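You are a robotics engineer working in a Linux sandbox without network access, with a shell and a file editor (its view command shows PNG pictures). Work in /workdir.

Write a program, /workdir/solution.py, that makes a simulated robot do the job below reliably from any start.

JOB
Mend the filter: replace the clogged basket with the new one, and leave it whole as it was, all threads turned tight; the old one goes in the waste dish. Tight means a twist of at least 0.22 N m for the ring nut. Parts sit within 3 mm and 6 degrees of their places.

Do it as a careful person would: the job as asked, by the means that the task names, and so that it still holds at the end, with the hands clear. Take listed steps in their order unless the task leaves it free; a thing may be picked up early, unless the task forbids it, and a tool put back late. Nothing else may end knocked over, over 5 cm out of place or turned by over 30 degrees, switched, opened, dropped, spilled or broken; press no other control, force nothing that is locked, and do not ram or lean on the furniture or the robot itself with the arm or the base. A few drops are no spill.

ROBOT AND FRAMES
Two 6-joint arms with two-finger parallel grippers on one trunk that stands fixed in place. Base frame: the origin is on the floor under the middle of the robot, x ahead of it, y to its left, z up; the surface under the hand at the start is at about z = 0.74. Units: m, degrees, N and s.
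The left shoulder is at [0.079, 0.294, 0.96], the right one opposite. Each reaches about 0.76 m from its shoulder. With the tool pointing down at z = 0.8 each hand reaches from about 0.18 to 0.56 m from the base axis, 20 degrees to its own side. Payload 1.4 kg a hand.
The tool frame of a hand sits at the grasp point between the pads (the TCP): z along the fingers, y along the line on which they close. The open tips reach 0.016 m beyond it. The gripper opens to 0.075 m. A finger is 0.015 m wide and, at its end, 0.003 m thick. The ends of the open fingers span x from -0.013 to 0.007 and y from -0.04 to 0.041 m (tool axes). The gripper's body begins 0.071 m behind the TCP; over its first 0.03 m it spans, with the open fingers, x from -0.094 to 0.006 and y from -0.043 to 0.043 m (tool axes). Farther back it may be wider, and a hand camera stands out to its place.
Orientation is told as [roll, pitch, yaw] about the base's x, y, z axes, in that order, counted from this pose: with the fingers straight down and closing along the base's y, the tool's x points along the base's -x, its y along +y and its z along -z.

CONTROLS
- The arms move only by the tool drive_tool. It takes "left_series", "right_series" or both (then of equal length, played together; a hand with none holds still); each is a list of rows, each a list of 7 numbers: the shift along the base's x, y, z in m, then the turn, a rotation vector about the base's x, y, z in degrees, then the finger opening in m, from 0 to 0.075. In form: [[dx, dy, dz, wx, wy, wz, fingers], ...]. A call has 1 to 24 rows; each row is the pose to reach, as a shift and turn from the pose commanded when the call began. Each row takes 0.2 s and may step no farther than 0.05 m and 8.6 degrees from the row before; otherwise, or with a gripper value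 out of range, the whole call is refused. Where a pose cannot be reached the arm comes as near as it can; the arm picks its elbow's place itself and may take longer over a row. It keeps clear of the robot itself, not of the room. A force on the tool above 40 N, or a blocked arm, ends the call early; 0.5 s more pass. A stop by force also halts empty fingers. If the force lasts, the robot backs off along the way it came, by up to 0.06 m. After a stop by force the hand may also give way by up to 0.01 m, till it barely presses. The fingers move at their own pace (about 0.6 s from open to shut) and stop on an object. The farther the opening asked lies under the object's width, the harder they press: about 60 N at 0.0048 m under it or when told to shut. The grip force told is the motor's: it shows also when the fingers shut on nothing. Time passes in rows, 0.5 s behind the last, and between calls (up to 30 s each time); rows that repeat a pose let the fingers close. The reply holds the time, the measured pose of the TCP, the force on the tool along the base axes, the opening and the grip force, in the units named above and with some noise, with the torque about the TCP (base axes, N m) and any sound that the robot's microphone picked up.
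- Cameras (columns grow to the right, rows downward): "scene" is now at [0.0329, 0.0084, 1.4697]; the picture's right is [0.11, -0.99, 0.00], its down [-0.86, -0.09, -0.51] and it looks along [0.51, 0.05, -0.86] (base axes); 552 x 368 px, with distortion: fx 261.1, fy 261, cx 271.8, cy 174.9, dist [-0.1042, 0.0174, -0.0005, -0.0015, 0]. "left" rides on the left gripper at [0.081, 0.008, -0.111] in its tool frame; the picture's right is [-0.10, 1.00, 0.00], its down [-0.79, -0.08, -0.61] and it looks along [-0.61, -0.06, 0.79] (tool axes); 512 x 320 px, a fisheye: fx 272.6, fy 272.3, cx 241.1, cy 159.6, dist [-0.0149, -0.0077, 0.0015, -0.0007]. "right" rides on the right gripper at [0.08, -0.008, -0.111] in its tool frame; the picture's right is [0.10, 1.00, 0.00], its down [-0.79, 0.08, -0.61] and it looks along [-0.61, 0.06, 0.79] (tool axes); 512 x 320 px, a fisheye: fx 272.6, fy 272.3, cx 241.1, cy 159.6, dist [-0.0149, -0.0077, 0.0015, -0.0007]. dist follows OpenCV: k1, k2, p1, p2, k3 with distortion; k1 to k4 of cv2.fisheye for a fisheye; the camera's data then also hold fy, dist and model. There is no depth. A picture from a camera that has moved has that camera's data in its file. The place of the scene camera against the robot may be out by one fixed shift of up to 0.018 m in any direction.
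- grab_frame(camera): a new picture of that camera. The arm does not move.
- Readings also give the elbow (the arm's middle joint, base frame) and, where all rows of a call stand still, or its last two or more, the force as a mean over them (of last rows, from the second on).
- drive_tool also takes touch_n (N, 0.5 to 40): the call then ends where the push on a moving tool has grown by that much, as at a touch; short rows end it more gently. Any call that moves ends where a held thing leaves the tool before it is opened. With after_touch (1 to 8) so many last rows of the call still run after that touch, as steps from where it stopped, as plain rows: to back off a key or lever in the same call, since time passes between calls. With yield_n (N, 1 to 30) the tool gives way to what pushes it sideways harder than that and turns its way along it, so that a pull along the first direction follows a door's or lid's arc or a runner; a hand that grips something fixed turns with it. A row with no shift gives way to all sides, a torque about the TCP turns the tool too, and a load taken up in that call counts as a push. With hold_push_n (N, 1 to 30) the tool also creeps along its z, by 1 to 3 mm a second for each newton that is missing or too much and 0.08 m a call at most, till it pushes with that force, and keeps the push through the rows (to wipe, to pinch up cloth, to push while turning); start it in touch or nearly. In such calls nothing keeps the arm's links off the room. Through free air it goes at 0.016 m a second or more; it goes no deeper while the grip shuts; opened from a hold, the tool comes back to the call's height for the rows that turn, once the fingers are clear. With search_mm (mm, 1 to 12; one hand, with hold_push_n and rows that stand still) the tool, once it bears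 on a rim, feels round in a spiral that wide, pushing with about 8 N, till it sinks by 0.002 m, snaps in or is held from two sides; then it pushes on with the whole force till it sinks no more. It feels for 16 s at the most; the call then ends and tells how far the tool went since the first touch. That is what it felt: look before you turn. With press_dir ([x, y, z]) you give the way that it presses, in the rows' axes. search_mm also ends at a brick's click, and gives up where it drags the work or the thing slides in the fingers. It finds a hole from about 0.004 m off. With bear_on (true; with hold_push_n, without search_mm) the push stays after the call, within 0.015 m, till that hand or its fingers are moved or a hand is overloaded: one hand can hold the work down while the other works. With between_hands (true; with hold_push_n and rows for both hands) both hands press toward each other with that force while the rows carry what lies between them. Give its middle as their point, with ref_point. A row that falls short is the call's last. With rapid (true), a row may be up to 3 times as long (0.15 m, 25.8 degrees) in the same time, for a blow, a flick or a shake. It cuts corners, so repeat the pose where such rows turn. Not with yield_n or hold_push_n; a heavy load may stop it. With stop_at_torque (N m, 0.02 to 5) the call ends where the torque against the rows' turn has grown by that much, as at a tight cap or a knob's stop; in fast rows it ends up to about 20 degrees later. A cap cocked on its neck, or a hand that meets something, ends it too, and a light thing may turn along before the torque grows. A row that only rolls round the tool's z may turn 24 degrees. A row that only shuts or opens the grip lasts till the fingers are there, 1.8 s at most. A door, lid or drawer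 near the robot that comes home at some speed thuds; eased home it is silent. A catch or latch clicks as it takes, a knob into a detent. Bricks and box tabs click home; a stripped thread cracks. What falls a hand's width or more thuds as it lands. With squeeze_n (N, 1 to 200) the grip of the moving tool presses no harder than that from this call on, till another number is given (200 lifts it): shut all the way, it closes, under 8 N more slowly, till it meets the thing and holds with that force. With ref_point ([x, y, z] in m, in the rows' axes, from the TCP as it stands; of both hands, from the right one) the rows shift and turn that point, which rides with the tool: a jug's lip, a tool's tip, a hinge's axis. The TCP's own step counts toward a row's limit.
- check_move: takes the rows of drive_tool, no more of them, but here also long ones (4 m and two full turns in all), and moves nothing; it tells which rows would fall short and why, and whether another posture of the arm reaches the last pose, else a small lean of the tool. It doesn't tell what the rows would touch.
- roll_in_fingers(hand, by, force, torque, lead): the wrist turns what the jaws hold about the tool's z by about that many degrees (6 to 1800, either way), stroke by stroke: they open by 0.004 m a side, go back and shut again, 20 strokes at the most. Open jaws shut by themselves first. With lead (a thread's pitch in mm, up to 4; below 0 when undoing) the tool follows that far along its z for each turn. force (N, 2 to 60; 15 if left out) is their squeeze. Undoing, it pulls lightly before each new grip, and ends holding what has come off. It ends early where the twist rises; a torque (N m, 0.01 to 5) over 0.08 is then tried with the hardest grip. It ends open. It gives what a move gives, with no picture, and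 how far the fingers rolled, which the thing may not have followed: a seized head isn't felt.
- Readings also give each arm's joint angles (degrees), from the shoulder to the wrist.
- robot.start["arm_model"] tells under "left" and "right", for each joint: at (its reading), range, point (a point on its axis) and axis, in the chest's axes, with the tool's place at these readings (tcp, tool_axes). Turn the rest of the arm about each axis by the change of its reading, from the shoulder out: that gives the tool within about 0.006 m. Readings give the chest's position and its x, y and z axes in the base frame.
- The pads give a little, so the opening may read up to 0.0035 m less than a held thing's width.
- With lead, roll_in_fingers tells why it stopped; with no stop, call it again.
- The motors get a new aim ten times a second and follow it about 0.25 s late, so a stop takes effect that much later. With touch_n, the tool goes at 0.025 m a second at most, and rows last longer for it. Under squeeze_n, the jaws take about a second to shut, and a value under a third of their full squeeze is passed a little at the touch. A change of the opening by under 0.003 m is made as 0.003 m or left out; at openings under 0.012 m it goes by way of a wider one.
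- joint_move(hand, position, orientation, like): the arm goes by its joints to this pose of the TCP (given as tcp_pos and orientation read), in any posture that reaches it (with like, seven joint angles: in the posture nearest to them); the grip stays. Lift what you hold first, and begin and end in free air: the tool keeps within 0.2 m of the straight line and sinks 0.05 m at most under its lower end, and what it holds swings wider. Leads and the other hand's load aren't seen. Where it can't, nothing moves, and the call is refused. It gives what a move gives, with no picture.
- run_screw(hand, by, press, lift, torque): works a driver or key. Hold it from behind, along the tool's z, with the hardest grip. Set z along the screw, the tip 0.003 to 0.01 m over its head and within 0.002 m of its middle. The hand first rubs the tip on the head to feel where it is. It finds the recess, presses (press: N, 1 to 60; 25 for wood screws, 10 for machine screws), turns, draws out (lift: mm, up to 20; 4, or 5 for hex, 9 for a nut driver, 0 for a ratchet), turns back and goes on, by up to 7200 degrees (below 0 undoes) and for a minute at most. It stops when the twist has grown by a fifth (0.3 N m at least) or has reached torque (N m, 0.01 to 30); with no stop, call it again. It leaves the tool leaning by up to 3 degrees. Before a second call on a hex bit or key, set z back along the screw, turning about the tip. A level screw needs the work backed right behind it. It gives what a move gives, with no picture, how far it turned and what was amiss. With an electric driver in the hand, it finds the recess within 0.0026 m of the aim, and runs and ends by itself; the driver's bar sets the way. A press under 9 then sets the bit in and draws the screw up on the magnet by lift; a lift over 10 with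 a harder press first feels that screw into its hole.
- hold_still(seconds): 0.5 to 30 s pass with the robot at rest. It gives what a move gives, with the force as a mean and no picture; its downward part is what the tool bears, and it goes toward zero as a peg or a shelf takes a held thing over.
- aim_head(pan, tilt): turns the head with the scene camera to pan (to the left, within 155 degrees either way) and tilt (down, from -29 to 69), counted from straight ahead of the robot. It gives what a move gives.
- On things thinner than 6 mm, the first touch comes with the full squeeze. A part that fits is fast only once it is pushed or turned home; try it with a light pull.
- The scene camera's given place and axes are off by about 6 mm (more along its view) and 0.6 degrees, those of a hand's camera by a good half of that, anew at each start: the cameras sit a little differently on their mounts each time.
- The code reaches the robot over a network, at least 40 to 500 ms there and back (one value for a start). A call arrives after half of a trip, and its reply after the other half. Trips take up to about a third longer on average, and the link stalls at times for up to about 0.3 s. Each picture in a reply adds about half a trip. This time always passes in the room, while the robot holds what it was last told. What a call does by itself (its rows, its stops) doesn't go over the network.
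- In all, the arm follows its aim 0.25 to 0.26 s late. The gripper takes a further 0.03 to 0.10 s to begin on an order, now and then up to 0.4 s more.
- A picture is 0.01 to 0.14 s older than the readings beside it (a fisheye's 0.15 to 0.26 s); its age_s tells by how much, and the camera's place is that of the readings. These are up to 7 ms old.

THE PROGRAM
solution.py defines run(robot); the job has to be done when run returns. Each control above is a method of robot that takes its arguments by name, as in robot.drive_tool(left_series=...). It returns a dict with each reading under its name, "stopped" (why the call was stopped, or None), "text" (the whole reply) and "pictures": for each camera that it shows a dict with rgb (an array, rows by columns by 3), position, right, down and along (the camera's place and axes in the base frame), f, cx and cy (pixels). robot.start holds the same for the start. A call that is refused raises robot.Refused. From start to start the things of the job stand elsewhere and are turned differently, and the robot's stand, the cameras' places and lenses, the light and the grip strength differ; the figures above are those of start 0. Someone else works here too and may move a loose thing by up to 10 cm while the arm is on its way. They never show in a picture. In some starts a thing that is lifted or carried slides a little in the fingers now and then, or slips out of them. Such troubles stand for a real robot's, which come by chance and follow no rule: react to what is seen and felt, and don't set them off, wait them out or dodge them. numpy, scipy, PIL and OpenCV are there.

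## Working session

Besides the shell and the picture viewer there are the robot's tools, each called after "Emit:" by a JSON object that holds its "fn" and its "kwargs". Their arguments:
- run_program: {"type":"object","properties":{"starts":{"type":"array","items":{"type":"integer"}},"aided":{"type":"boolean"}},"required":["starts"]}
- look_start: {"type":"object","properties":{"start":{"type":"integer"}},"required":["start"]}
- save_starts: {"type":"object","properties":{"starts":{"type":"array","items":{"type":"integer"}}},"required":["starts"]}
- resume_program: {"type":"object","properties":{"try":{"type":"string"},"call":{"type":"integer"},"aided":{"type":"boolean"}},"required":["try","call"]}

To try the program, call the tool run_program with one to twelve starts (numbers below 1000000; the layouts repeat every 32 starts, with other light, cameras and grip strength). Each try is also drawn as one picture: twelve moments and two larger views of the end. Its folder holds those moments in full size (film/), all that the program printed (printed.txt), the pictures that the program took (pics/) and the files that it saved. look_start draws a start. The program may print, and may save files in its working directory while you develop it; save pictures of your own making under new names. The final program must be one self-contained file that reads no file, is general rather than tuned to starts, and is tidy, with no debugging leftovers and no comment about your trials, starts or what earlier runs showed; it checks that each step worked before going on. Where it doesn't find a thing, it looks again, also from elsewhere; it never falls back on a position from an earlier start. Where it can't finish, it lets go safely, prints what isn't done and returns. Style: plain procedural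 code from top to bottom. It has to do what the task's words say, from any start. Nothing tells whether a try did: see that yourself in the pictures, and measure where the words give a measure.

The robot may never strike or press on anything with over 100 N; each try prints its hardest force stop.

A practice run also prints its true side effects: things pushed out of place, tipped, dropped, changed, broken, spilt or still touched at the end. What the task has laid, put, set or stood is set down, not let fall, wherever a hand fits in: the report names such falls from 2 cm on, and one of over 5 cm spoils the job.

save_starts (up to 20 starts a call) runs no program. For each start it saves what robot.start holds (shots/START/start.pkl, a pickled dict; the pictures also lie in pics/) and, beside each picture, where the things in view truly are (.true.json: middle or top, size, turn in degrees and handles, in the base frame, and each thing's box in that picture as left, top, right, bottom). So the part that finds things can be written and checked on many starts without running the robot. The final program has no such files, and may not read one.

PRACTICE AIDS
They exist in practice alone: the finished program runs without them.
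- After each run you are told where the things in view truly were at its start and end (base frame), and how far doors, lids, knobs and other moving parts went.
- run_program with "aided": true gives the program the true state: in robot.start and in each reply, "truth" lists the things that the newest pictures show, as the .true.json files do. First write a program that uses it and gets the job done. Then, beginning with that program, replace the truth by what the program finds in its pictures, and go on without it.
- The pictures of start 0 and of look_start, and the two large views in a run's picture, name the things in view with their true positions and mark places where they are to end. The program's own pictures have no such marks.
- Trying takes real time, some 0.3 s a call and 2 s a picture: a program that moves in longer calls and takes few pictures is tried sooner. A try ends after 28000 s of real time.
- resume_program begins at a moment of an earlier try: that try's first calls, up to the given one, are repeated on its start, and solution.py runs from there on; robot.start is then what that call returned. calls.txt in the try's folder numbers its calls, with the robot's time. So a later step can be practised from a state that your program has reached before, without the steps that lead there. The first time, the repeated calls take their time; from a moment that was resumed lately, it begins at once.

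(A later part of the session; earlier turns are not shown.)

View /workdir/tmp/a.png

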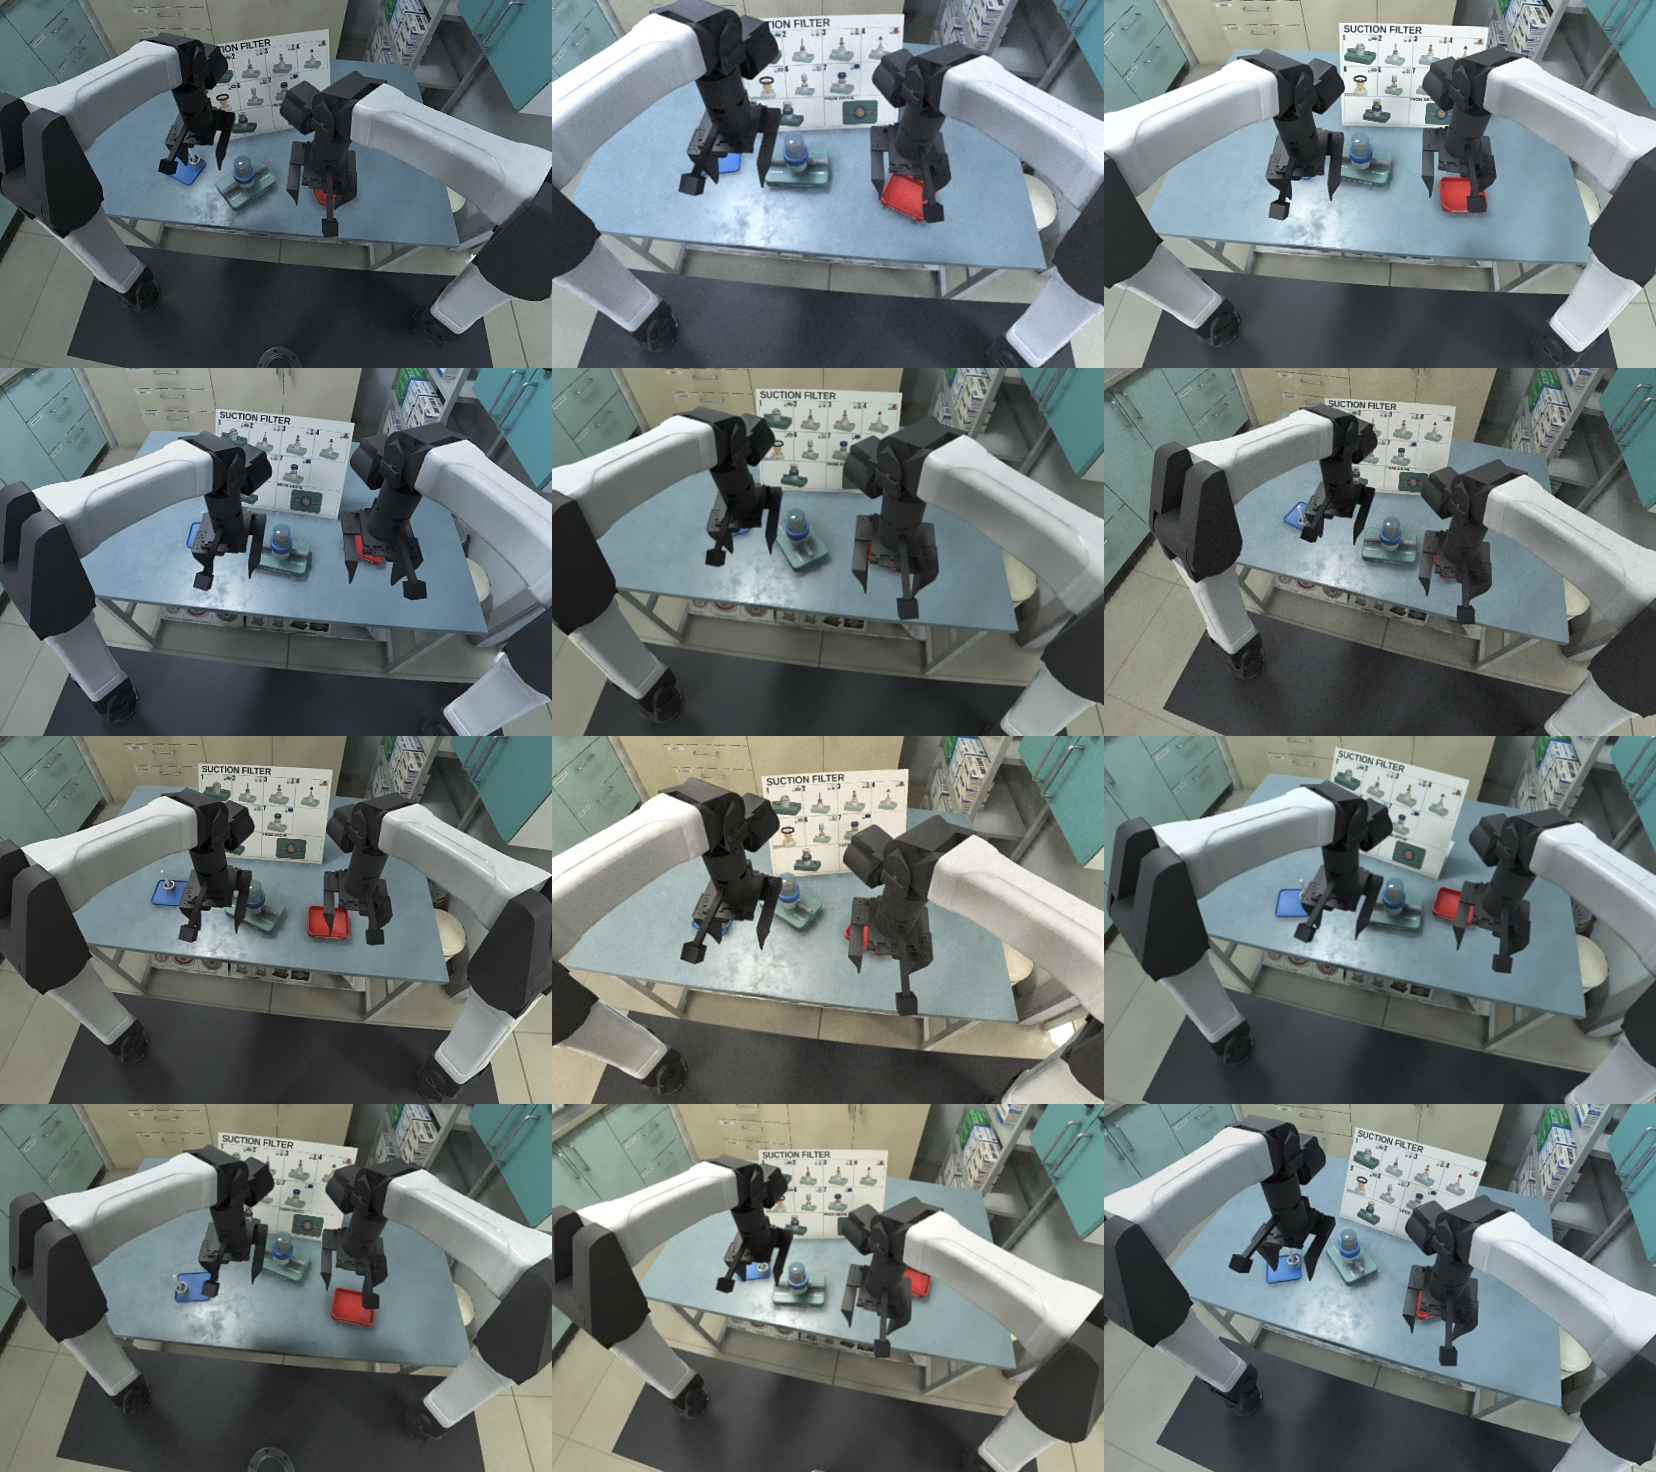

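View /workdir/tmp/b.png

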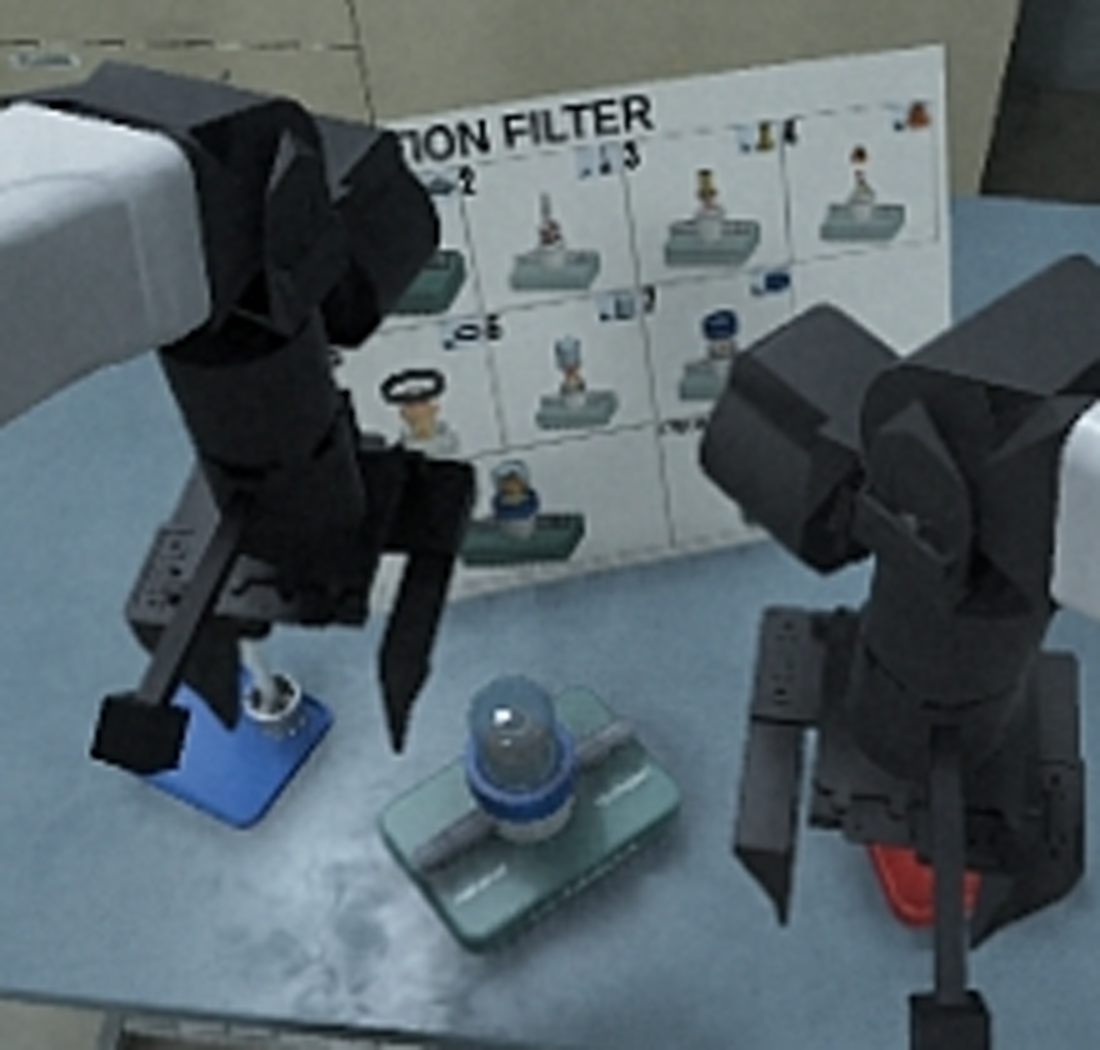

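```bash
cd /workdir; python3 -c "
import json,pickle
import numpy as np
A={}
for s in range(32):
    T={}
    for c in ['scene','left','right']:
        for t in json.load(open(f'shots/{s}/pics/000_{c}.true.json'))['things']:
            if 'centre' in t: T[t['name']]=t
    def g(n): 
        return (T[n]['centre'][:2],T[n]['yaw']) if n in T else None
    print(s,g('suction filter unit'),g('new basket'),g('blue spares tray'),g('waste dish'),g('suction filter leaflet'))
    for n,t in T.items(): A.setdefault(n,set()).add((tuple(t['size']),tuple(t['foot_top_z'])))
print(A)
"
cat > lib0.py <<'EOF'
import numpy as np, cv2, pickle, json
from scipy.spatial.transform import Rotation as Rot
R0 = np.diag([-1.0, 1.0, -1.0])
S = {}
def rpy_to_R(o):
    return Rot.from_euler('xyz', o, degrees=True).as_matrix() @ R0
def R_to_rpy(R):
    return Rot.from_matrix(R @ R0.T).as_euler('xyz', degrees=True)
def init(robot):
    S['r'] = robot.start
    S['n'] = 0
    for h in ('left', 'right'):
        S[h] = dict(p=np.array(robot.start[h + '_tcp_pos']), R=rpy_to_R(robot.start[h + '_orientation']), w=robot.start[h + '_width'])
def show(r, h, tag=''):
    print(tag, 't=%.1f' % r['time'], 'cmd', np.round(S[h]['p'], 4), np.round(R_to_rpy(S[h]['R']), 1), 'pos', r[h + '_tcp_pos'], r[h + '_orientation'], 'F', r[h + '_wrist_force'], 'T', r[h + '_torque'], 'w', r[h + '_width'], r[h + '_finger_force'], r['stopped'])
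def move(robot, h, p=None, o=None, w=None, step=0.04, dstep=7.0, hold=0, **kw):
    c = S[h]
    p = c['p'] if p is None else np.array(p, float)
    R = c['R'] if o is None else (rpy_to_R(o) if np.ndim(o) == 1 else o)
    w = c['w'] if w is None else w
    while True:
        d = p - c['p']
        rv = Rot.from_matrix(R @ c['R'].T).as_rotvec(degrees=True)
        n = max(1, int(np.ceil(max(np.linalg.norm(d) / step, np.linalg.norm(rv) / dstep))))
        m = min(n, 24 - hold)
        rows = [list(d * (i + 1) / n) + list(rv * (i + 1) / n) + [w] for i in range(m)]
        if m == n:
            rows += [rows[-1]] * hold
        r = robot.drive_tool(**{h + '_series': [[float(x) for x in row] for row in rows]}, **kw)
        c['p'] = c['p'] + d * m / n
        c['R'] = Rot.from_rotvec(rv * m / n, degrees=True).as_matrix() @ c['R']
        c['w'] = w
        S['r'] = r
        if m == n or r['stopped']:
            return r
def snap(robot, cam, tag=''):
    r = robot.grab_frame(camera=cam)
    S['n'] += 1
    pickle.dump(r, open('snap_%03d_%s_%s.pkl' % (S['n'], cam, tag), 'wb'))
    return r
def truth(r, name):
    for t in r.get('truth', []):
        if t['name'] == name and 'centre' in t:
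            return t
EOF
cat > exp1.py <<'EOF'
def run(robot):
    init(robot)
    print(robot.start.keys())
    print(robot.start['truth'])
    U = np.array(truth(robot.start, 'suction filter unit')['centre'])
    B = np.array(truth(robot.start, 'new basket')['centre'])
    r = move(robot, 'right', [0.25, -0.35, 1.0]); show(r, 'right')
    print(r.keys(), r['pictures'].keys()); print(r['text'])
    r = move(robot, 'left', [0.25, 0.40, 1.0]); show(r, 'left')
    snap(robot, 'scene', 'clear')
    # leaflet
    for p, o in [([0.45, 0.2, 1.0], [0, -35, -19]), ([0.55, 0.25, 0.98], [0, -40, 19]), ([0.6, 0.15, 0.98], [0, -40, 19]), ([0.62, 0.05, 0.98], [0, -40, 19])]:
        r = move(robot, 'left', p, o, hold=2); show(r, 'left')
        snap(robot, 'left', 'leaf')
    r = move(robot, 'left', [0.45, 0.2, 1.0], [0, 0, 0])
    for dz in (0.96, 0.92, 0.90):
        r = move(robot, 'left', [U[0], U[1], dz], [0, 0, 0], hold=2); show(r, 'left')
        snap(robot, 'left', 'unit')
    r = move(robot, 'left', [U[0], U[1], 0.96])
    r = move(robot, 'left', [B[0], B[1], 0.96])
    for dz in (0.90, 0.86):
        r = move(robot, 'left', [B[0], B[1], dz], [0, 0, 0], hold=2); show(r, 'left')
        snap(robot, 'left', 'basket')
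    r = move(robot, 'left', [B[0]-0.04, B[1], 0.86], hold=2); show(r, 'left')
    r = move(robot, 'left', [B[0]-0.04, B[1], 0.79], hold=2); show(r, 'left')
    snap(robot, 'left', 'basket')
    r = move(robot, 'left', [B[0]-0.04, B[1], 0.95], hold=2); show(r, 'left')
EOF
cat lib0.py exp1.py > solution.py
```

```text
0 ([0.409, 0.139], -46.0) ([0.471, 0.313], -157.0) ([0.451, 0.345], -112.0) ([0.424, -0.124], -69.0) ([0.718, 0.105], -71.0)
1 ([0.491, 0.118], -87.0) ([0.49, 0.356], -34.0) ([0.509, 0.333], -78.0) ([0.43, -0.169], -113.0) None
2 ([0.516, 0.087], -98.0) ([0.497, 0.242], 138.0) ([0.518, 0.272], -100.0) ([0.439, -0.194], -87.0) None
3 ([0.502, 0.03], -98.0) ([0.576, 0.269], 18.0) ([0.557, 0.27], -86.0) ([0.565, -0.226], -112.0) None
4 ([0.513, 0.132], -143.0) ([0.572, 0.335], -35.0) ([0.561, 0.351], -62.0) ([0.513, -0.121], -108.0) None
5 ([0.488, 0.094], -82.0) ([0.504, 0.384], 56.0) ([0.533, 0.4], -105.0) ([0.492, -0.102], -57.0) None
6 ([0.486, 0.116], -111.0) ([0.54, 0.403], -133.0) ([0.526, 0.4], -88.0) ([0.465, -0.104], -88.0) None
7 ([0.54, 0.166], -119.0) ([0.46, 0.346], -56.0) ([0.476, 0.378], -100.0) ([0.474, -0.069], -115.0) None
8 ([0.511, 0.084], -87.0) ([0.495, 0.34], 102.0) ([0.478, 0.371], -75.0) ([0.569, -0.089], -96.0) None
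9 ([0.509, 0.018], -109.0) ([0.377, 0.306], 27.0) ([0.394, 0.277], -81.0) ([0.368, -0.201], -97.0) ([0.721, 0.037], -95.0)
10 ([0.444, 0.169], -81.0) ([0.494, 0.307], -44.0) ([0.503, 0.346], -70.0) ([0.553, -0.174], -101.0) None
11 ([0.535, 0.248], -132.0) ([0.473, 0.417], 56.0) ([0.449, 0.443], -62.0) ([0.469, -0.021], -59.0) None
12 ([0.506, 0.069], -139.0) ([0.608, 0.353], -32.0) None ([0.617, -0.145], -69.0) None
13 ([0.496, 0.03], -116.0) ([0.434, 0.26], -78.0) ([0.425, 0.242], -73.0) ([0.419, -0.261], -124.0) None
14 ([0.506, 0.029], -140.0) ([0.487, 0.263], 51.0) ([0.484, 0.297], -62.0) ([0.512, -0.199], -89.0) None
15 ([0.494, 0.152], -96.0) ([0.477, 0.361], -50.0) ([0.465, 0.372], -117.0) ([0.495, -0.125], -85.0) None
16 ([0.522, 0.068], -86.0) ([0.52, 0.306], 52.0) ([0.542, 0.288], -107.0) ([0.562, -0.195], -101.0) None
17 ([0.49, 0.1], -122.0) ([0.549, 0.375], -5.0) ([0.555, 0.396], -122.0) ([0.55, -0.13], -67.0) None
18 ([0.483, 0.093], -94.0) ([0.421, 0.354], -130.0) ([0.43, 0.33], -84.0) ([0.435, -0.168], -73.0) ([0.693, 0.164], -85.0)
19 ([0.484, 0.172], -96.0) ([0.395, 0.406], -161.0) ([0.41, 0.39], -67.0) ([0.411, -0.074], -60.0) None
20 ([0.502, 0.11], -32.0) ([0.521, 0.377], -69.0) ([0.549, 0.392], -82.0) ([0.493, -0.107], -75.0) None
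21 ([0.472, 0.138], -92.0) ([0.564, 0.348], -119.0) ([0.574, 0.314], -91.0) ([0.533, -0.127], -92.0) None
22 ([0.44, 0.204], -128.0) ([0.559, 0.345], -17.0) ([0.577, 0.377], -94.0) ([0.538, -0.122], -125.0) None
23 ([0.295, 0.188], -60.0) ([0.371, 0.43], 22.0) ([0.39, 0.437], -82.0) ([0.402, -0.077], -79.0) ([0.652, 0.108], -102.0)
24 ([0.543, 0.263], -112.0) ([0.46, 0.423], -135.0) ([0.482, 0.438], -77.0) ([0.516, -0.056], -82.0) None
25 ([0.41, 0.128], -22.0) ([0.412, 0.291], -123.0) ([0.394, 0.324], -92.0) ([0.385, -0.144], -83.0) None
26 ([0.498, 0.087], -32.0) ([0.485, 0.273], -113.0) ([0.464, 0.297], -94.0) ([0.503, -0.193], -77.0) None
27 ([0.488, 0.118], -54.0) ([0.463, 0.294], -55.0) ([0.444, 0.324], -69.0) ([0.452, -0.137], -87.0) ([0.719, 0.078], -88.0)
28 ([0.498, 0.232], -102.0) ([0.503, 0.452], 118.0) ([0.487, 0.427], -118.0) ([0.492, -0.055], -92.0) None
29 ([0.518, 0.115], -145.0) ([0.587, 0.369], 45.0) ([0.583, 0.336], -81.0) ([0.589, -0.161], -104.0) None
30 ([0.489, 0.089], -48.0) ([0.484, 0.361], -105.0) ([0.472, 0.345], -107.0) ([0.556, -0.132], -59.0) None
31 ([0.477, 0.079], -88.0) ([0.44, 0.364], -62.0) ([0.471, 0.342], -87.0) ([0.526, -0.167], -113.0) ([0.731, 0.035], -88.0)
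{'suction filter unit': {((0.16, 0.11, 0.086), (0.74, 0.826))}, 'new basket': {((0.035, 0.035, 0.09), (0.746, 0.836))}, 'coarse strainer': {((0.035, 0.035, 0.044), (0.8, 0.844))}, 'splash cone': {((0.033, 0.033, 0.019), (0.844, 0.863))}, 'filter dome': {((0.053, 0.053, 0.055), (0.821, 0.876))}, 'ring nut': {((0.062, 0.062, 0.023), (0.805, 0.828))}, 'clogged basket': {((0.035, 0.035, 0.09), (0.776, 0.866))}, 'waste dish': {((0.12, 0.1, 0.027), (0.74, 0.767))}, 'blue spares tray': {((0.11, 0.1, 0.011), (0.74, 0.751))}, 'suction filter leaflet': {((0.42, 0.193, 0.265), (0.74, 1.005))}}
```

Emit:
{"fn": "run_program", "kwargs": {"starts": [0], "aided": true}}

```text
start 0: the program ran to its end; ended at 29 s after 28 calls; force stops 0; side effects: none; picture: runs/003_start0/film.png
truly, at the start (base frame, m): suction filter unit middle [0.409, 0.139, 0.783], turned -46.0 degrees; new basket middle [0.471, 0.313, 0.791], turned -157.0 degrees; coarse strainer middle [0.409, 0.139, 0.822], turned -46.0 degrees; splash cone middle [0.409, 0.139, 0.853], turned -46.0 degrees; filter dome middle [0.409, 0.139, 0.848], turned -46.0 degrees; ring nut middle [0.409, 0.139, 0.816], turned -46.0 degrees; clogged basket middle [0.409, 0.139, 0.821], turned -46.0 degrees; waste dish top [0.424, -0.124, 0.746], turned -69.0 degrees; waste dish middle [0.424, -0.124, 0.753], turned -69.0 degrees; blue spares tray middle [0.451, 0.345, 0.745], turned -112.0 degrees; suction filter leaflet middle [0.718, 0.105, 0.873], turned -71.0 degrees
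truly, at the end (base frame, m): suction filter unit middle [0.409, 0.139, 0.783], turned -46.0 degrees; new basket middle [0.47, 0.31, 0.791], turned -155.0 degrees; coarse strainer middle [0.409, 0.139, 0.822], turned -46.0 degrees; splash cone middle [0.409, 0.139, 0.853], turned -46.0 degrees; filter dome middle [0.409, 0.139, 0.848], turned -46.0 degrees; ring nut middle [0.409, 0.139, 0.816], turned -46.0 degrees; waste dish top [0.424, -0.124, 0.746], turned -69.0 degrees; blue spares tray middle [0.451, 0.345, 0.745], turned -112.0 degrees; waste dish middle [0.424, -0.124, 0.753], turned -69.0 degrees; suction filter leaflet middle [0.718, 0.105, 0.873], turned -71.0 degrees
 0.0, 91.3, 75.1, 90.0, 16.3]
left_elbow: [0.1389, 0.277, 1.2169]
right_tcp_pos: [0.2521, -0.3549, 0.9976]
right_orientation: [-0.8, -0.2, 0.0]
right_wrist_force: [-1.1, -1.0, -0.7]
right_torque: [-0.02, -0.04, -0.04]
right_width: 0.075
right_finger_force: 0.0
right_joint angles: [-12.6, -6.8, 0.0, 106.9, 79.5, 90.8, -12.6]
right_elbow: [0.0489, -0.298, 1.2218]
right joints allow a turn about the tool's z of: [140.0, -110.0]
chest position: [0.0002, 0.0001, 0.9601]
chest axes: [[1.0, 0.0, 0.0], [0.0, 1.0, 0.0], [0.0, 0.0, 1.0]]
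head pan, tilt: [6.1, 59.5]
 t=4.0 cmd [0.25 0.4  1.  ] [ 0.   0.  -0.1] pos [0.2512, 0.4016, 0.9992] [0.5, 0.0, 0.0] F [0.7, -0.3, 0.2] T [0.03, -0.01, 0.03] w 0.075 0.1 None
 t=6.7 cmd [0.45 0.2  1.  ] [  0. -35. -19.] pos [0.448, 0.1992, 1.0023] [-0.1, -34.8, -19.1] F [1.9, -0.4, 0.5] T [0.02, 0.03, 0.01] w 0.075 0.0 None
 t=9.0 cmd [0.55 0.25 0.98] [  0. -40.  19.] pos [0.5471, 0.2482, 0.9812] [-0.5, -40.3, 18.6] F [-1.9, 0.6, -0.2] T [-0.01, -0.01, 0.0] w 0.075 0.0 None
 t=10.9 cmd [0.6  0.15 0.98] [  0. -40.  19.] pos [0.5978, 0.1504, 0.9821] [-0.5, -40.2, 19.0] F [-5.2, 2.8, -2.4] T [-0.03, 0.03, -0.01] w 0.075 0.1 None
 t=12.1 cmd [0.62 0.05 0.98] [  0. -40.  19.] pos [0.6042, 0.1183, 0.9787] [-0.2, -39.9, 18.8] F [-1.0, -0.1, -0.2] T [-0.02, -0.03, -0.02] w 0.075 0.0 None
 t=15.8 cmd [0.409 0.139 0.96 ] [-0.  0. -0.] pos [0.4091, 0.1894, 0.9551] [0.2, -3.6, 1.4] F [2.8, -0.6, 1.4] T [-0.04, -0.01, -0.06] w 0.075 0.1 None
 t=17.1 cmd [0.409 0.139 0.92 ] [0. 0. 0.] pos [0.4114, 0.1899, 0.9181] [0.0, -4.3, 1.5] F [-0.1, -0.2, -0.8] T [-0.03, 0.01, 0.03] w 0.075 0.0 None
 t=18.4 cmd [0.409 0.139 0.9  ] [0. 0. 0.] pos [0.4106, 0.1901, 0.8978] [0.1, -4.1, 1.5] F [0.2, -0.8, 0.4] T [0.0, 0.0, 0.03] w 0.075 0.1 None
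 t=22.5 cmd [0.471 0.313 0.9  ] [0. 0. 0.] pos [0.4693, 0.3654, 0.9013] [0.7, -4.4, 1.7] F [0.7, -1.0, 0.4] T [0.01, 0.03, 0.04] w 0.075 0.2 None
 t=24.0 cmd [0.471 0.313 0.86 ] [0. 0. 0.] pos [0.4705, 0.3684, 0.8596] [0.7, -4.3, 1.7] F [-0.1, -0.1, 0.5] T [0.0, 0.02, 0.0] w 0.075 0.1 None
 t=25.3 cmd [0.431 0.313 0.86 ] [0. 0. 0.] pos [0.43, 0.3677, 0.8552] [0.6, -3.6, 1.7] F [2.0, 1.4, 0.3] T [0.0, -0.01, 0.02] w 0.075 0.0 None
 t=26.7 cmd [0.431 0.313 0.79 ] [0. 0. 0.] pos [0.4332, 0.3686, 0.7899] [0.7, -4.2, 1.6] F [-0.8, 0.1, 0.4] T [-0.02, 0.03, 0.01] w 0.075 0.0 None
 t=28.7 cmd [0.431 0.313 0.95 ] [0. 0. 0.] pos [0.4326, 0.3668, 0.9464] [0.6, -3.5, 1.5] F [0.5, 0.2, -1.7] T [0.01, -0.04, -0.01] w 0.075 0.0 None
```

```bash
cd /workdir; ls runs/003_start0 runs/003_start0/pics; cat runs/003_start0/calls.txt | cut -c1-250 | head -30; head -c 2500 runs/003_start0/printed.txt
```

```text
runs/003_start0:
calls.txt
film
film.png
pics
printed.txt
snap_001_scene_clear.pkl
snap_002_left_leaf.pkl
snap_003_left_leaf.pkl
snap_004_left_leaf.pkl
snap_005_left_leaf.pkl
snap_006_left_unit.pkl
snap_007_left_unit.pkl
snap_008_left_unit.pkl
snap_009_left_basket.pkl
snap_010_left_basket.pkl
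snap_011_left_basket.pkl
solution.py

runs/003_start0/pics:
000_left.json
000_left.png
000_right.json
000_right.png
000_scene.json
000_scene.png
003_scene.json
003_scene.png
005_left.json
005_left.png
007_left.json
007_left.png
010_left.json
010_left.png
012_left.json
012_left.png
016_left.json
016_left.png
018_left.json
018_left.png
020_left.json
020_left.png
025_left.json
025_left.png
027_left.json
027_left.png
031_left.json
031_left.png
1 2.2 s drive_tool
2 4.0 s drive_tool
3 4.0 s grab_frame
4 6.7 s drive_tool
5 6.8 s grab_frame
6 9.0 s drive_tool
7 9.1 s grab_frame
8 10.9 s drive_tool
9 11.0 s grab_frame
10 12.1 s drive_tool
11 12.2 s grab_frame
12 14.2 s drive_tool
13 15.8 s drive_tool
14 15.9 s grab_frame
15 17.1 s drive_tool
16 17.2 s grab_frame
17 18.4 s drive_tool
18 18.5 s grab_frame
19 19.5 s drive_tool
20 21.1 s drive_tool
21 22.5 s drive_tool
22 22.6 s grab_frame
23 24.0 s drive_tool
24 24.1 s grab_frame
25 25.3 s drive_tool
26 26.7 s drive_tool
27 26.8 s grab_frame
28 28.7 s drive_tool
dict_keys(['stopped', 'text', 'time', 'left_tcp_pos', 'left_orientation', 'left_wrist_force', 'left_torque', 'left_width', 'left_finger_force', 'left_joint angles', 'left_elbow', 'right_tcp_pos', 'right_orientation', 'right_wrist_force', 'right_torque', 'right_width', 'right_finger_force', 'right_joint angles', 'right_elbow', 'chest position', 'chest axes', 'head pan, tilt', 'truth', 'pictures', 'arm_model'])
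[{'name': 'suction filter unit', 'centre': [0.409, 0.139, 0.783], 'size': [0.16, 0.11, 0.086], 'yaw': -46.0, 'tilt': 0, 'foot_top_z': [0.74, 0.826]}, {'name': 'new basket', 'centre': [0.471, 0.313, 0.791], 'size': [0.035, 0.035, 0.09], 'yaw': -157.0, 'tilt': 0, 'foot_top_z': [0.746, 0.836]}, {'name': 'coarse strainer', 'centre': [0.409, 0.139, 0.822], 'size': [0.035, 0.035, 0.044], 'yaw': -46.0, 'tilt': 0, 'foot_top_z': [0.8, 0.844]}, {'name': 'splash cone', 'centre': [0.409, 0.139, 0.853], 'size': [0.033, 0.033, 0.019], 'yaw': -46.0, 'tilt': 0, 'foot_top_z': [0.844, 0.863]}, {'name': 'filter dome', 'centre': [0.409, 0.139, 0.848], 'size': [0.053, 0.053, 0.055], 'yaw': -46.0, 'tilt': 0, 'foot_top_z': [0.821, 0.876]}, {'name': 'ring nut', 'centre': [0.409, 0.139, 0.816], 'size': [0.062, 0.062, 0.023], 'yaw': -46.0, 'tilt': 0, 'foot_top_z': [0.805, 0.828]}, {'name': 'clogged basket', 'centre': [0.409, 0.139, 0.821], 'size': [0.035, 0.035, 0.09], 'yaw': -46.0, 'tilt': 0, 'foot_top_z': [0.776, 0.866]}, {'name': 'waste dish', 'top': [0.424, -0.124, 0.746], 'size': [0.114, 0.094], 'yaw': -69.0}, {'name': 'waste dish', 'centre': [0.424, -0.124, 0.753], 'size': [0.12, 0.1, 0.027], 'yaw': -69.0, 'tilt': 0, 'foot_top_z': [0.74, 0.767]}, {'name': 'blue spares tray', 'centre': [0.451, 0.345, 0.745], 'size': [0.11, 0.1, 0.011], 'yaw': -112.0, 'tilt': 0, 'foot_top_z': [0.74, 0.751]}, {'name': 'suction filter leaflet', 'centre': [0.718, 0.105, 0.873], 'size': [0.42, 0.193, 0.265], 'yaw': -71.0, 'tilt': 0, 'foot_top_z': [0.74, 1.005]}]
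 t=2.2 cmd [ 0.25 -0.35  1.  ] [-0.2 -0.1  0.1] pos [0.2521, -0.3549, 0.9976] [-0.8, -0.2, 0.0] F [-1.1, -1.0, -0.7] T [-0.02, -0.04, -0.04] w 0.075 0.0 None
dict_keys(['stopped', 'text', 'time', 'left_tcp_pos', 'left_orientation', 'left_wrist_force', 'left_torque', 'left_width', 'left_finger_force', 'left_joint angles', 'left_elbow', 'right_tcp_pos', 'right_orientation', 'right_wrist_force', 'right_torque', 'right_width', 'right_finger_force', 'right_joint angles', 'right_elbow', "right joints allow a turn about the tool's z of", 'che
```

View /workdir/runs/003_start0/film.png

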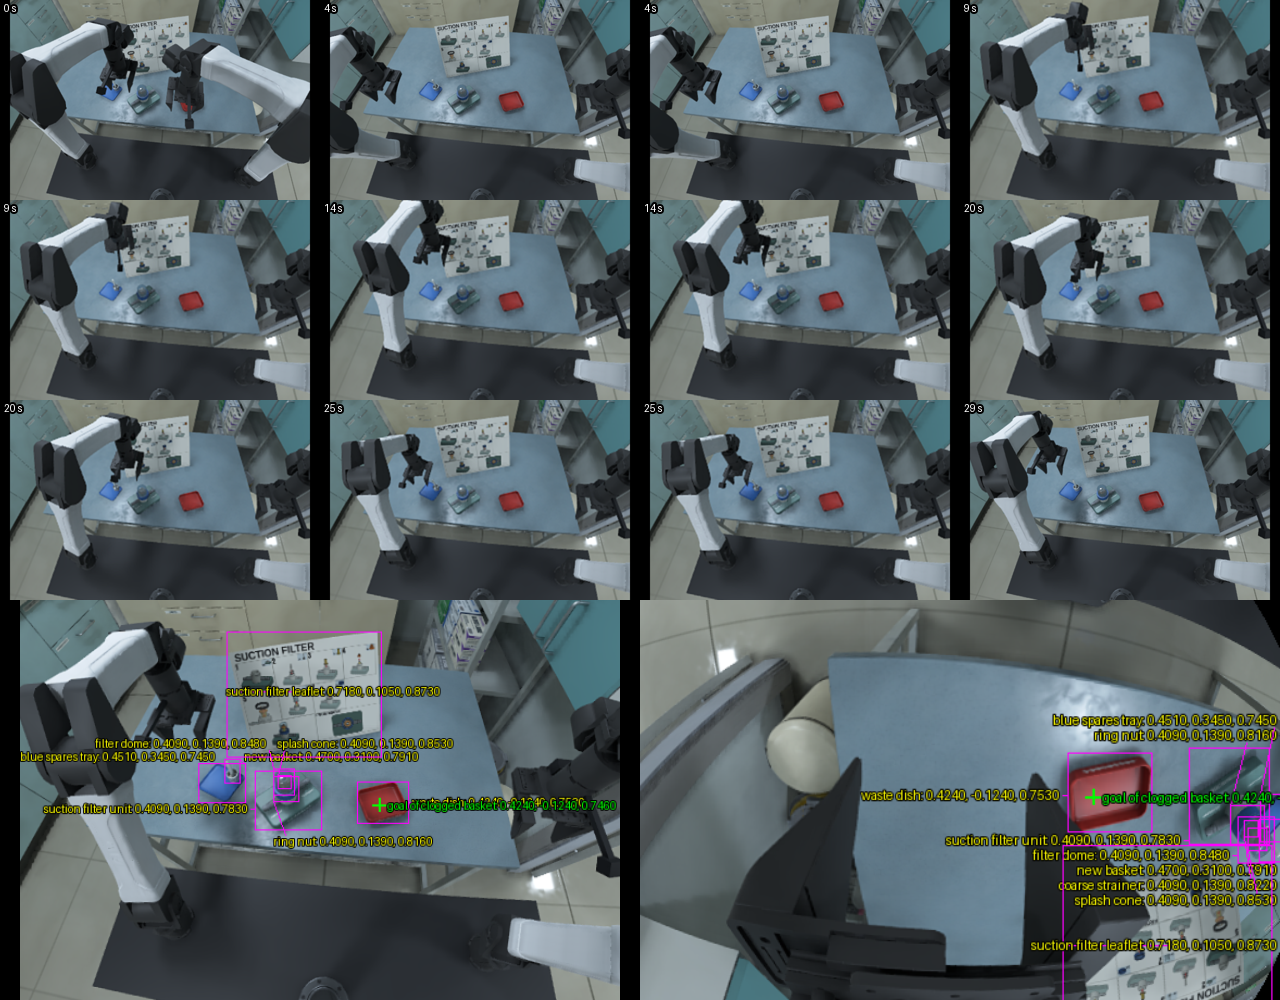

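```bash
cd /workdir; cat > mont.py <<'EOF'
import sys,cv2,numpy as np
def mont(files,out,cols=2,scale=1.5,rot=True,crop=None,label=True):
    ims=[]
    for f in files:
        im=cv2.imread(f) if isinstance(f,str) else f
        if crop: im=im[crop[1]:crop[3],crop[0]:crop[2]]
        if rot and (not isinstance(f,str) or 'scene' not in f): im=im[::-1,::-1]
        im=cv2.resize(im,None,fx=scale,fy=scale,interpolation=cv2.INTER_CUBIC)
        if label and isinstance(f,str): cv2.putText(im,f.split('/')[-1][:-4],(3,14),0,0.5,(0,255,255),1)
        ims.append(im)
    H=max(i.shape[0] for i in ims);W=max(i.shape[1] for i in ims)
    ims=[cv2.copyMakeBorder(i,0,H-i.shape[0],0,W-i.shape[1],0) for i in ims]
    while len(ims)%cols: ims.append(np.zeros_like(ims[0]))
    cv2.imwrite(out,np.vstack([np.hstack(ims[i:i+cols]) for i in range(0,len(ims),cols)]))
if __name__=='__main__':
    mont(sys.argv[4:],sys.argv[1],int(sys.argv[2]),float(sys.argv[3]))
EOF
P=runs/003_start0/pics; python3 mont.py tmp/a.png 2 1.7 $P/005_left.png $P/007_left.png $P/010_left.png $P/012_left.png;  python3 mont.py tmp/b.png 2 1.5 $P/016_left.png $P/020_left.png $P/025_left.png $P/031_left.png; python3 -c "
import pickle
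print(pickle.load(open('runs/003_start0/snap_005_left_leaf.pkl','rb'))['text'])"
```

```text
taken
```

View /workdir/tmp/a.png

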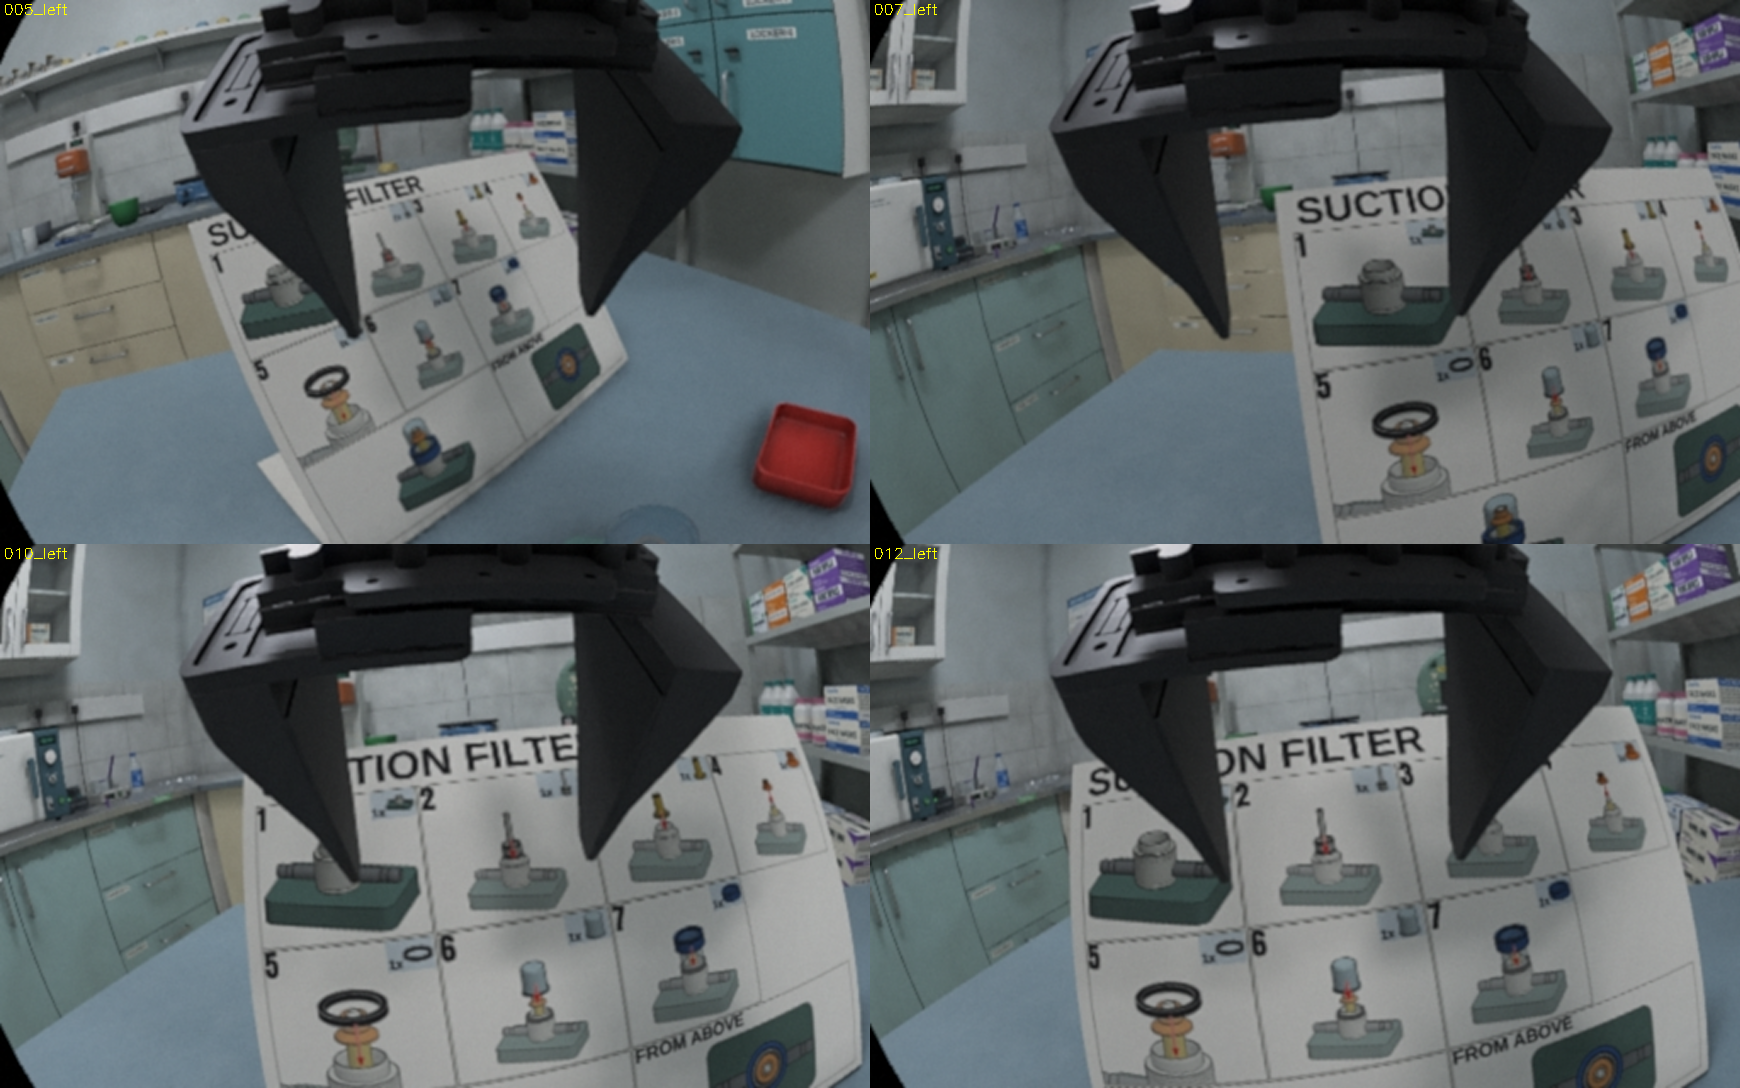

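View /workdir/tmp/b.png

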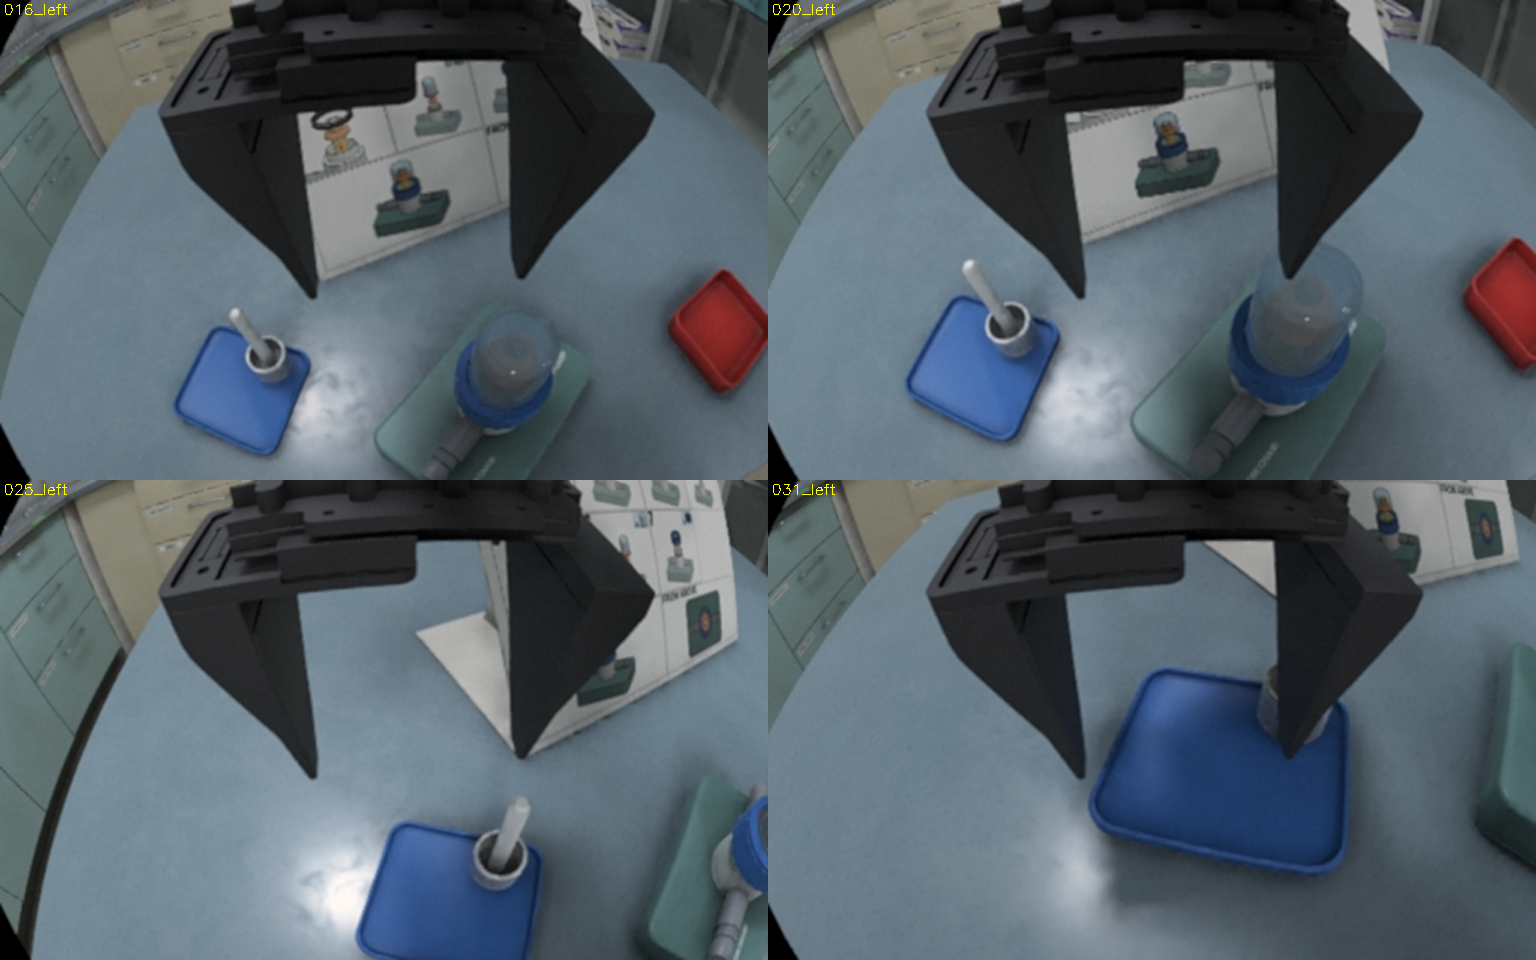

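```bash
cd /workdir; cat > vis0.py <<'EOF'
import numpy as np, cv2, pickle, json, glob
from scipy.spatial.transform import Rotation as Rot
def cam_of(pic):
    R=np.array([pic['right'],pic['down'],pic['along']],float).T
    u,_,vt=np.linalg.svd(R); R=u@vt
    return dict(p=np.array(pic['position'],float),R=R,f=np.array([pic['f'],pic['fy']]),c=np.array([pic['cx'],pic['cy']]),k=np.array(pic['dist'],float),fish=pic['model']=='fisheye')
def project(cam,P):
    Q=(np.asarray(P,float)-cam['p'])@cam['R']
    k=cam['k']
    if cam['fish']:
        r=np.hypot(Q[...,0],Q[...,1])+1e-12
        t=np.arctan2(r,Q[...,2]); t2=t*t
        d=t*(1+t2*(k[0]+t2*(k[1]+t2*(k[2]+t2*k[3]))))/r
        return Q[...,:2]*d[...,None]*cam['f']+cam['c']
    x=Q[...,0]/Q[...,2]; y=Q[...,1]/Q[...,2]; r2=x*x+y*y
    d=1+r2*(k[0]+r2*(k[1]+r2*k[4]))
    return np.stack([x*d+2*k[2]*x*y+k[3]*(r2+2*x*x),y*d+k[2]*(r2+2*y*y)+2*k[3]*x*y],-1)*cam['f']+cam['c']
def circle(c,r,n=72):
    a=np.linspace(0,2*np.pi,n)
    return np.array(c)+np.stack([r*np.cos(a),r*np.sin(a),0*a],1)
def rect(c,sx,sy,yaw,z,n=20):
    cs=np.array([[1,1],[-1,1],[-1,-1],[1,-1],[1,1]])*[sx/2,sy/2]
    P=np.vstack([np.linspace(cs[i],cs[i+1],n) for i in range(4)])
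    a=np.radians(yaw); R=np.array([[np.cos(a),-np.sin(a)],[np.sin(a),np.cos(a)]])
    return np.c_[P@R.T+c[:2],np.full(len(P),z)]
def draw(im,cam,P,s,col=(0,255,255)):
    uv=(project(cam,P)+0.5)*s-0.5
    cv2.polylines(im,[np.round(uv*16).astype(np.int32)],False,col,1,cv2.LINE_AA,4)
def load(f):
    r=pickle.load(open(f,'rb')); pic=list(r['pictures'].values())[0]
    return r,pic
def up(pic,s): return cv2.resize(pic['rgb'][...,::-1],None,fx=s,fy=s,interpolation=cv2.INTER_CUBIC)
EOF
python3 - <<'EOF'
from vis0 import *
from mont import mont
ims=[]
L=[load(f)[1] for f in ['runs/003_start0/snap_006_left_unit.pkl','runs/003_start0/snap_009_left_basket.pkl']]
for s in (1,2,3,4):
    L.append(pickle.load(open(f'shots/{s}/start.pkl','rb'))['pictures']['left'])
for pic,s in zip(L,[0,0,1,2,3,4]):
    T={t['name']:t for c in ('scene','left','right') for t in json.load(open(f'shots/{s}/pics/000_{c}.true.json'))['things'] if 'centre' in t}
    cam=cam_of(pic); im=up(pic,1.5)
    for n in ('suction filter unit','blue spares tray','waste dish'):
        t=T[n]; draw(im,cam,rect(np.array(t['centre']),t['size'][0],t['size'][1],t['yaw'],0.74 if n[0]=='s' else t['foot_top_z'][1]),1.5)
    for n in ('ring nut','new basket'):
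        t=T[n]
        for z in t['foot_top_z']: draw(im,cam,circle(t['centre'][:2]+[z],t['size'][0]/2),1.5)
    Rt=np.diag([-1.,1,-1])
    ims.append(im)
mont(ims,'tmp/a.png',2,1)
EOF
```

```text
(no output)
```

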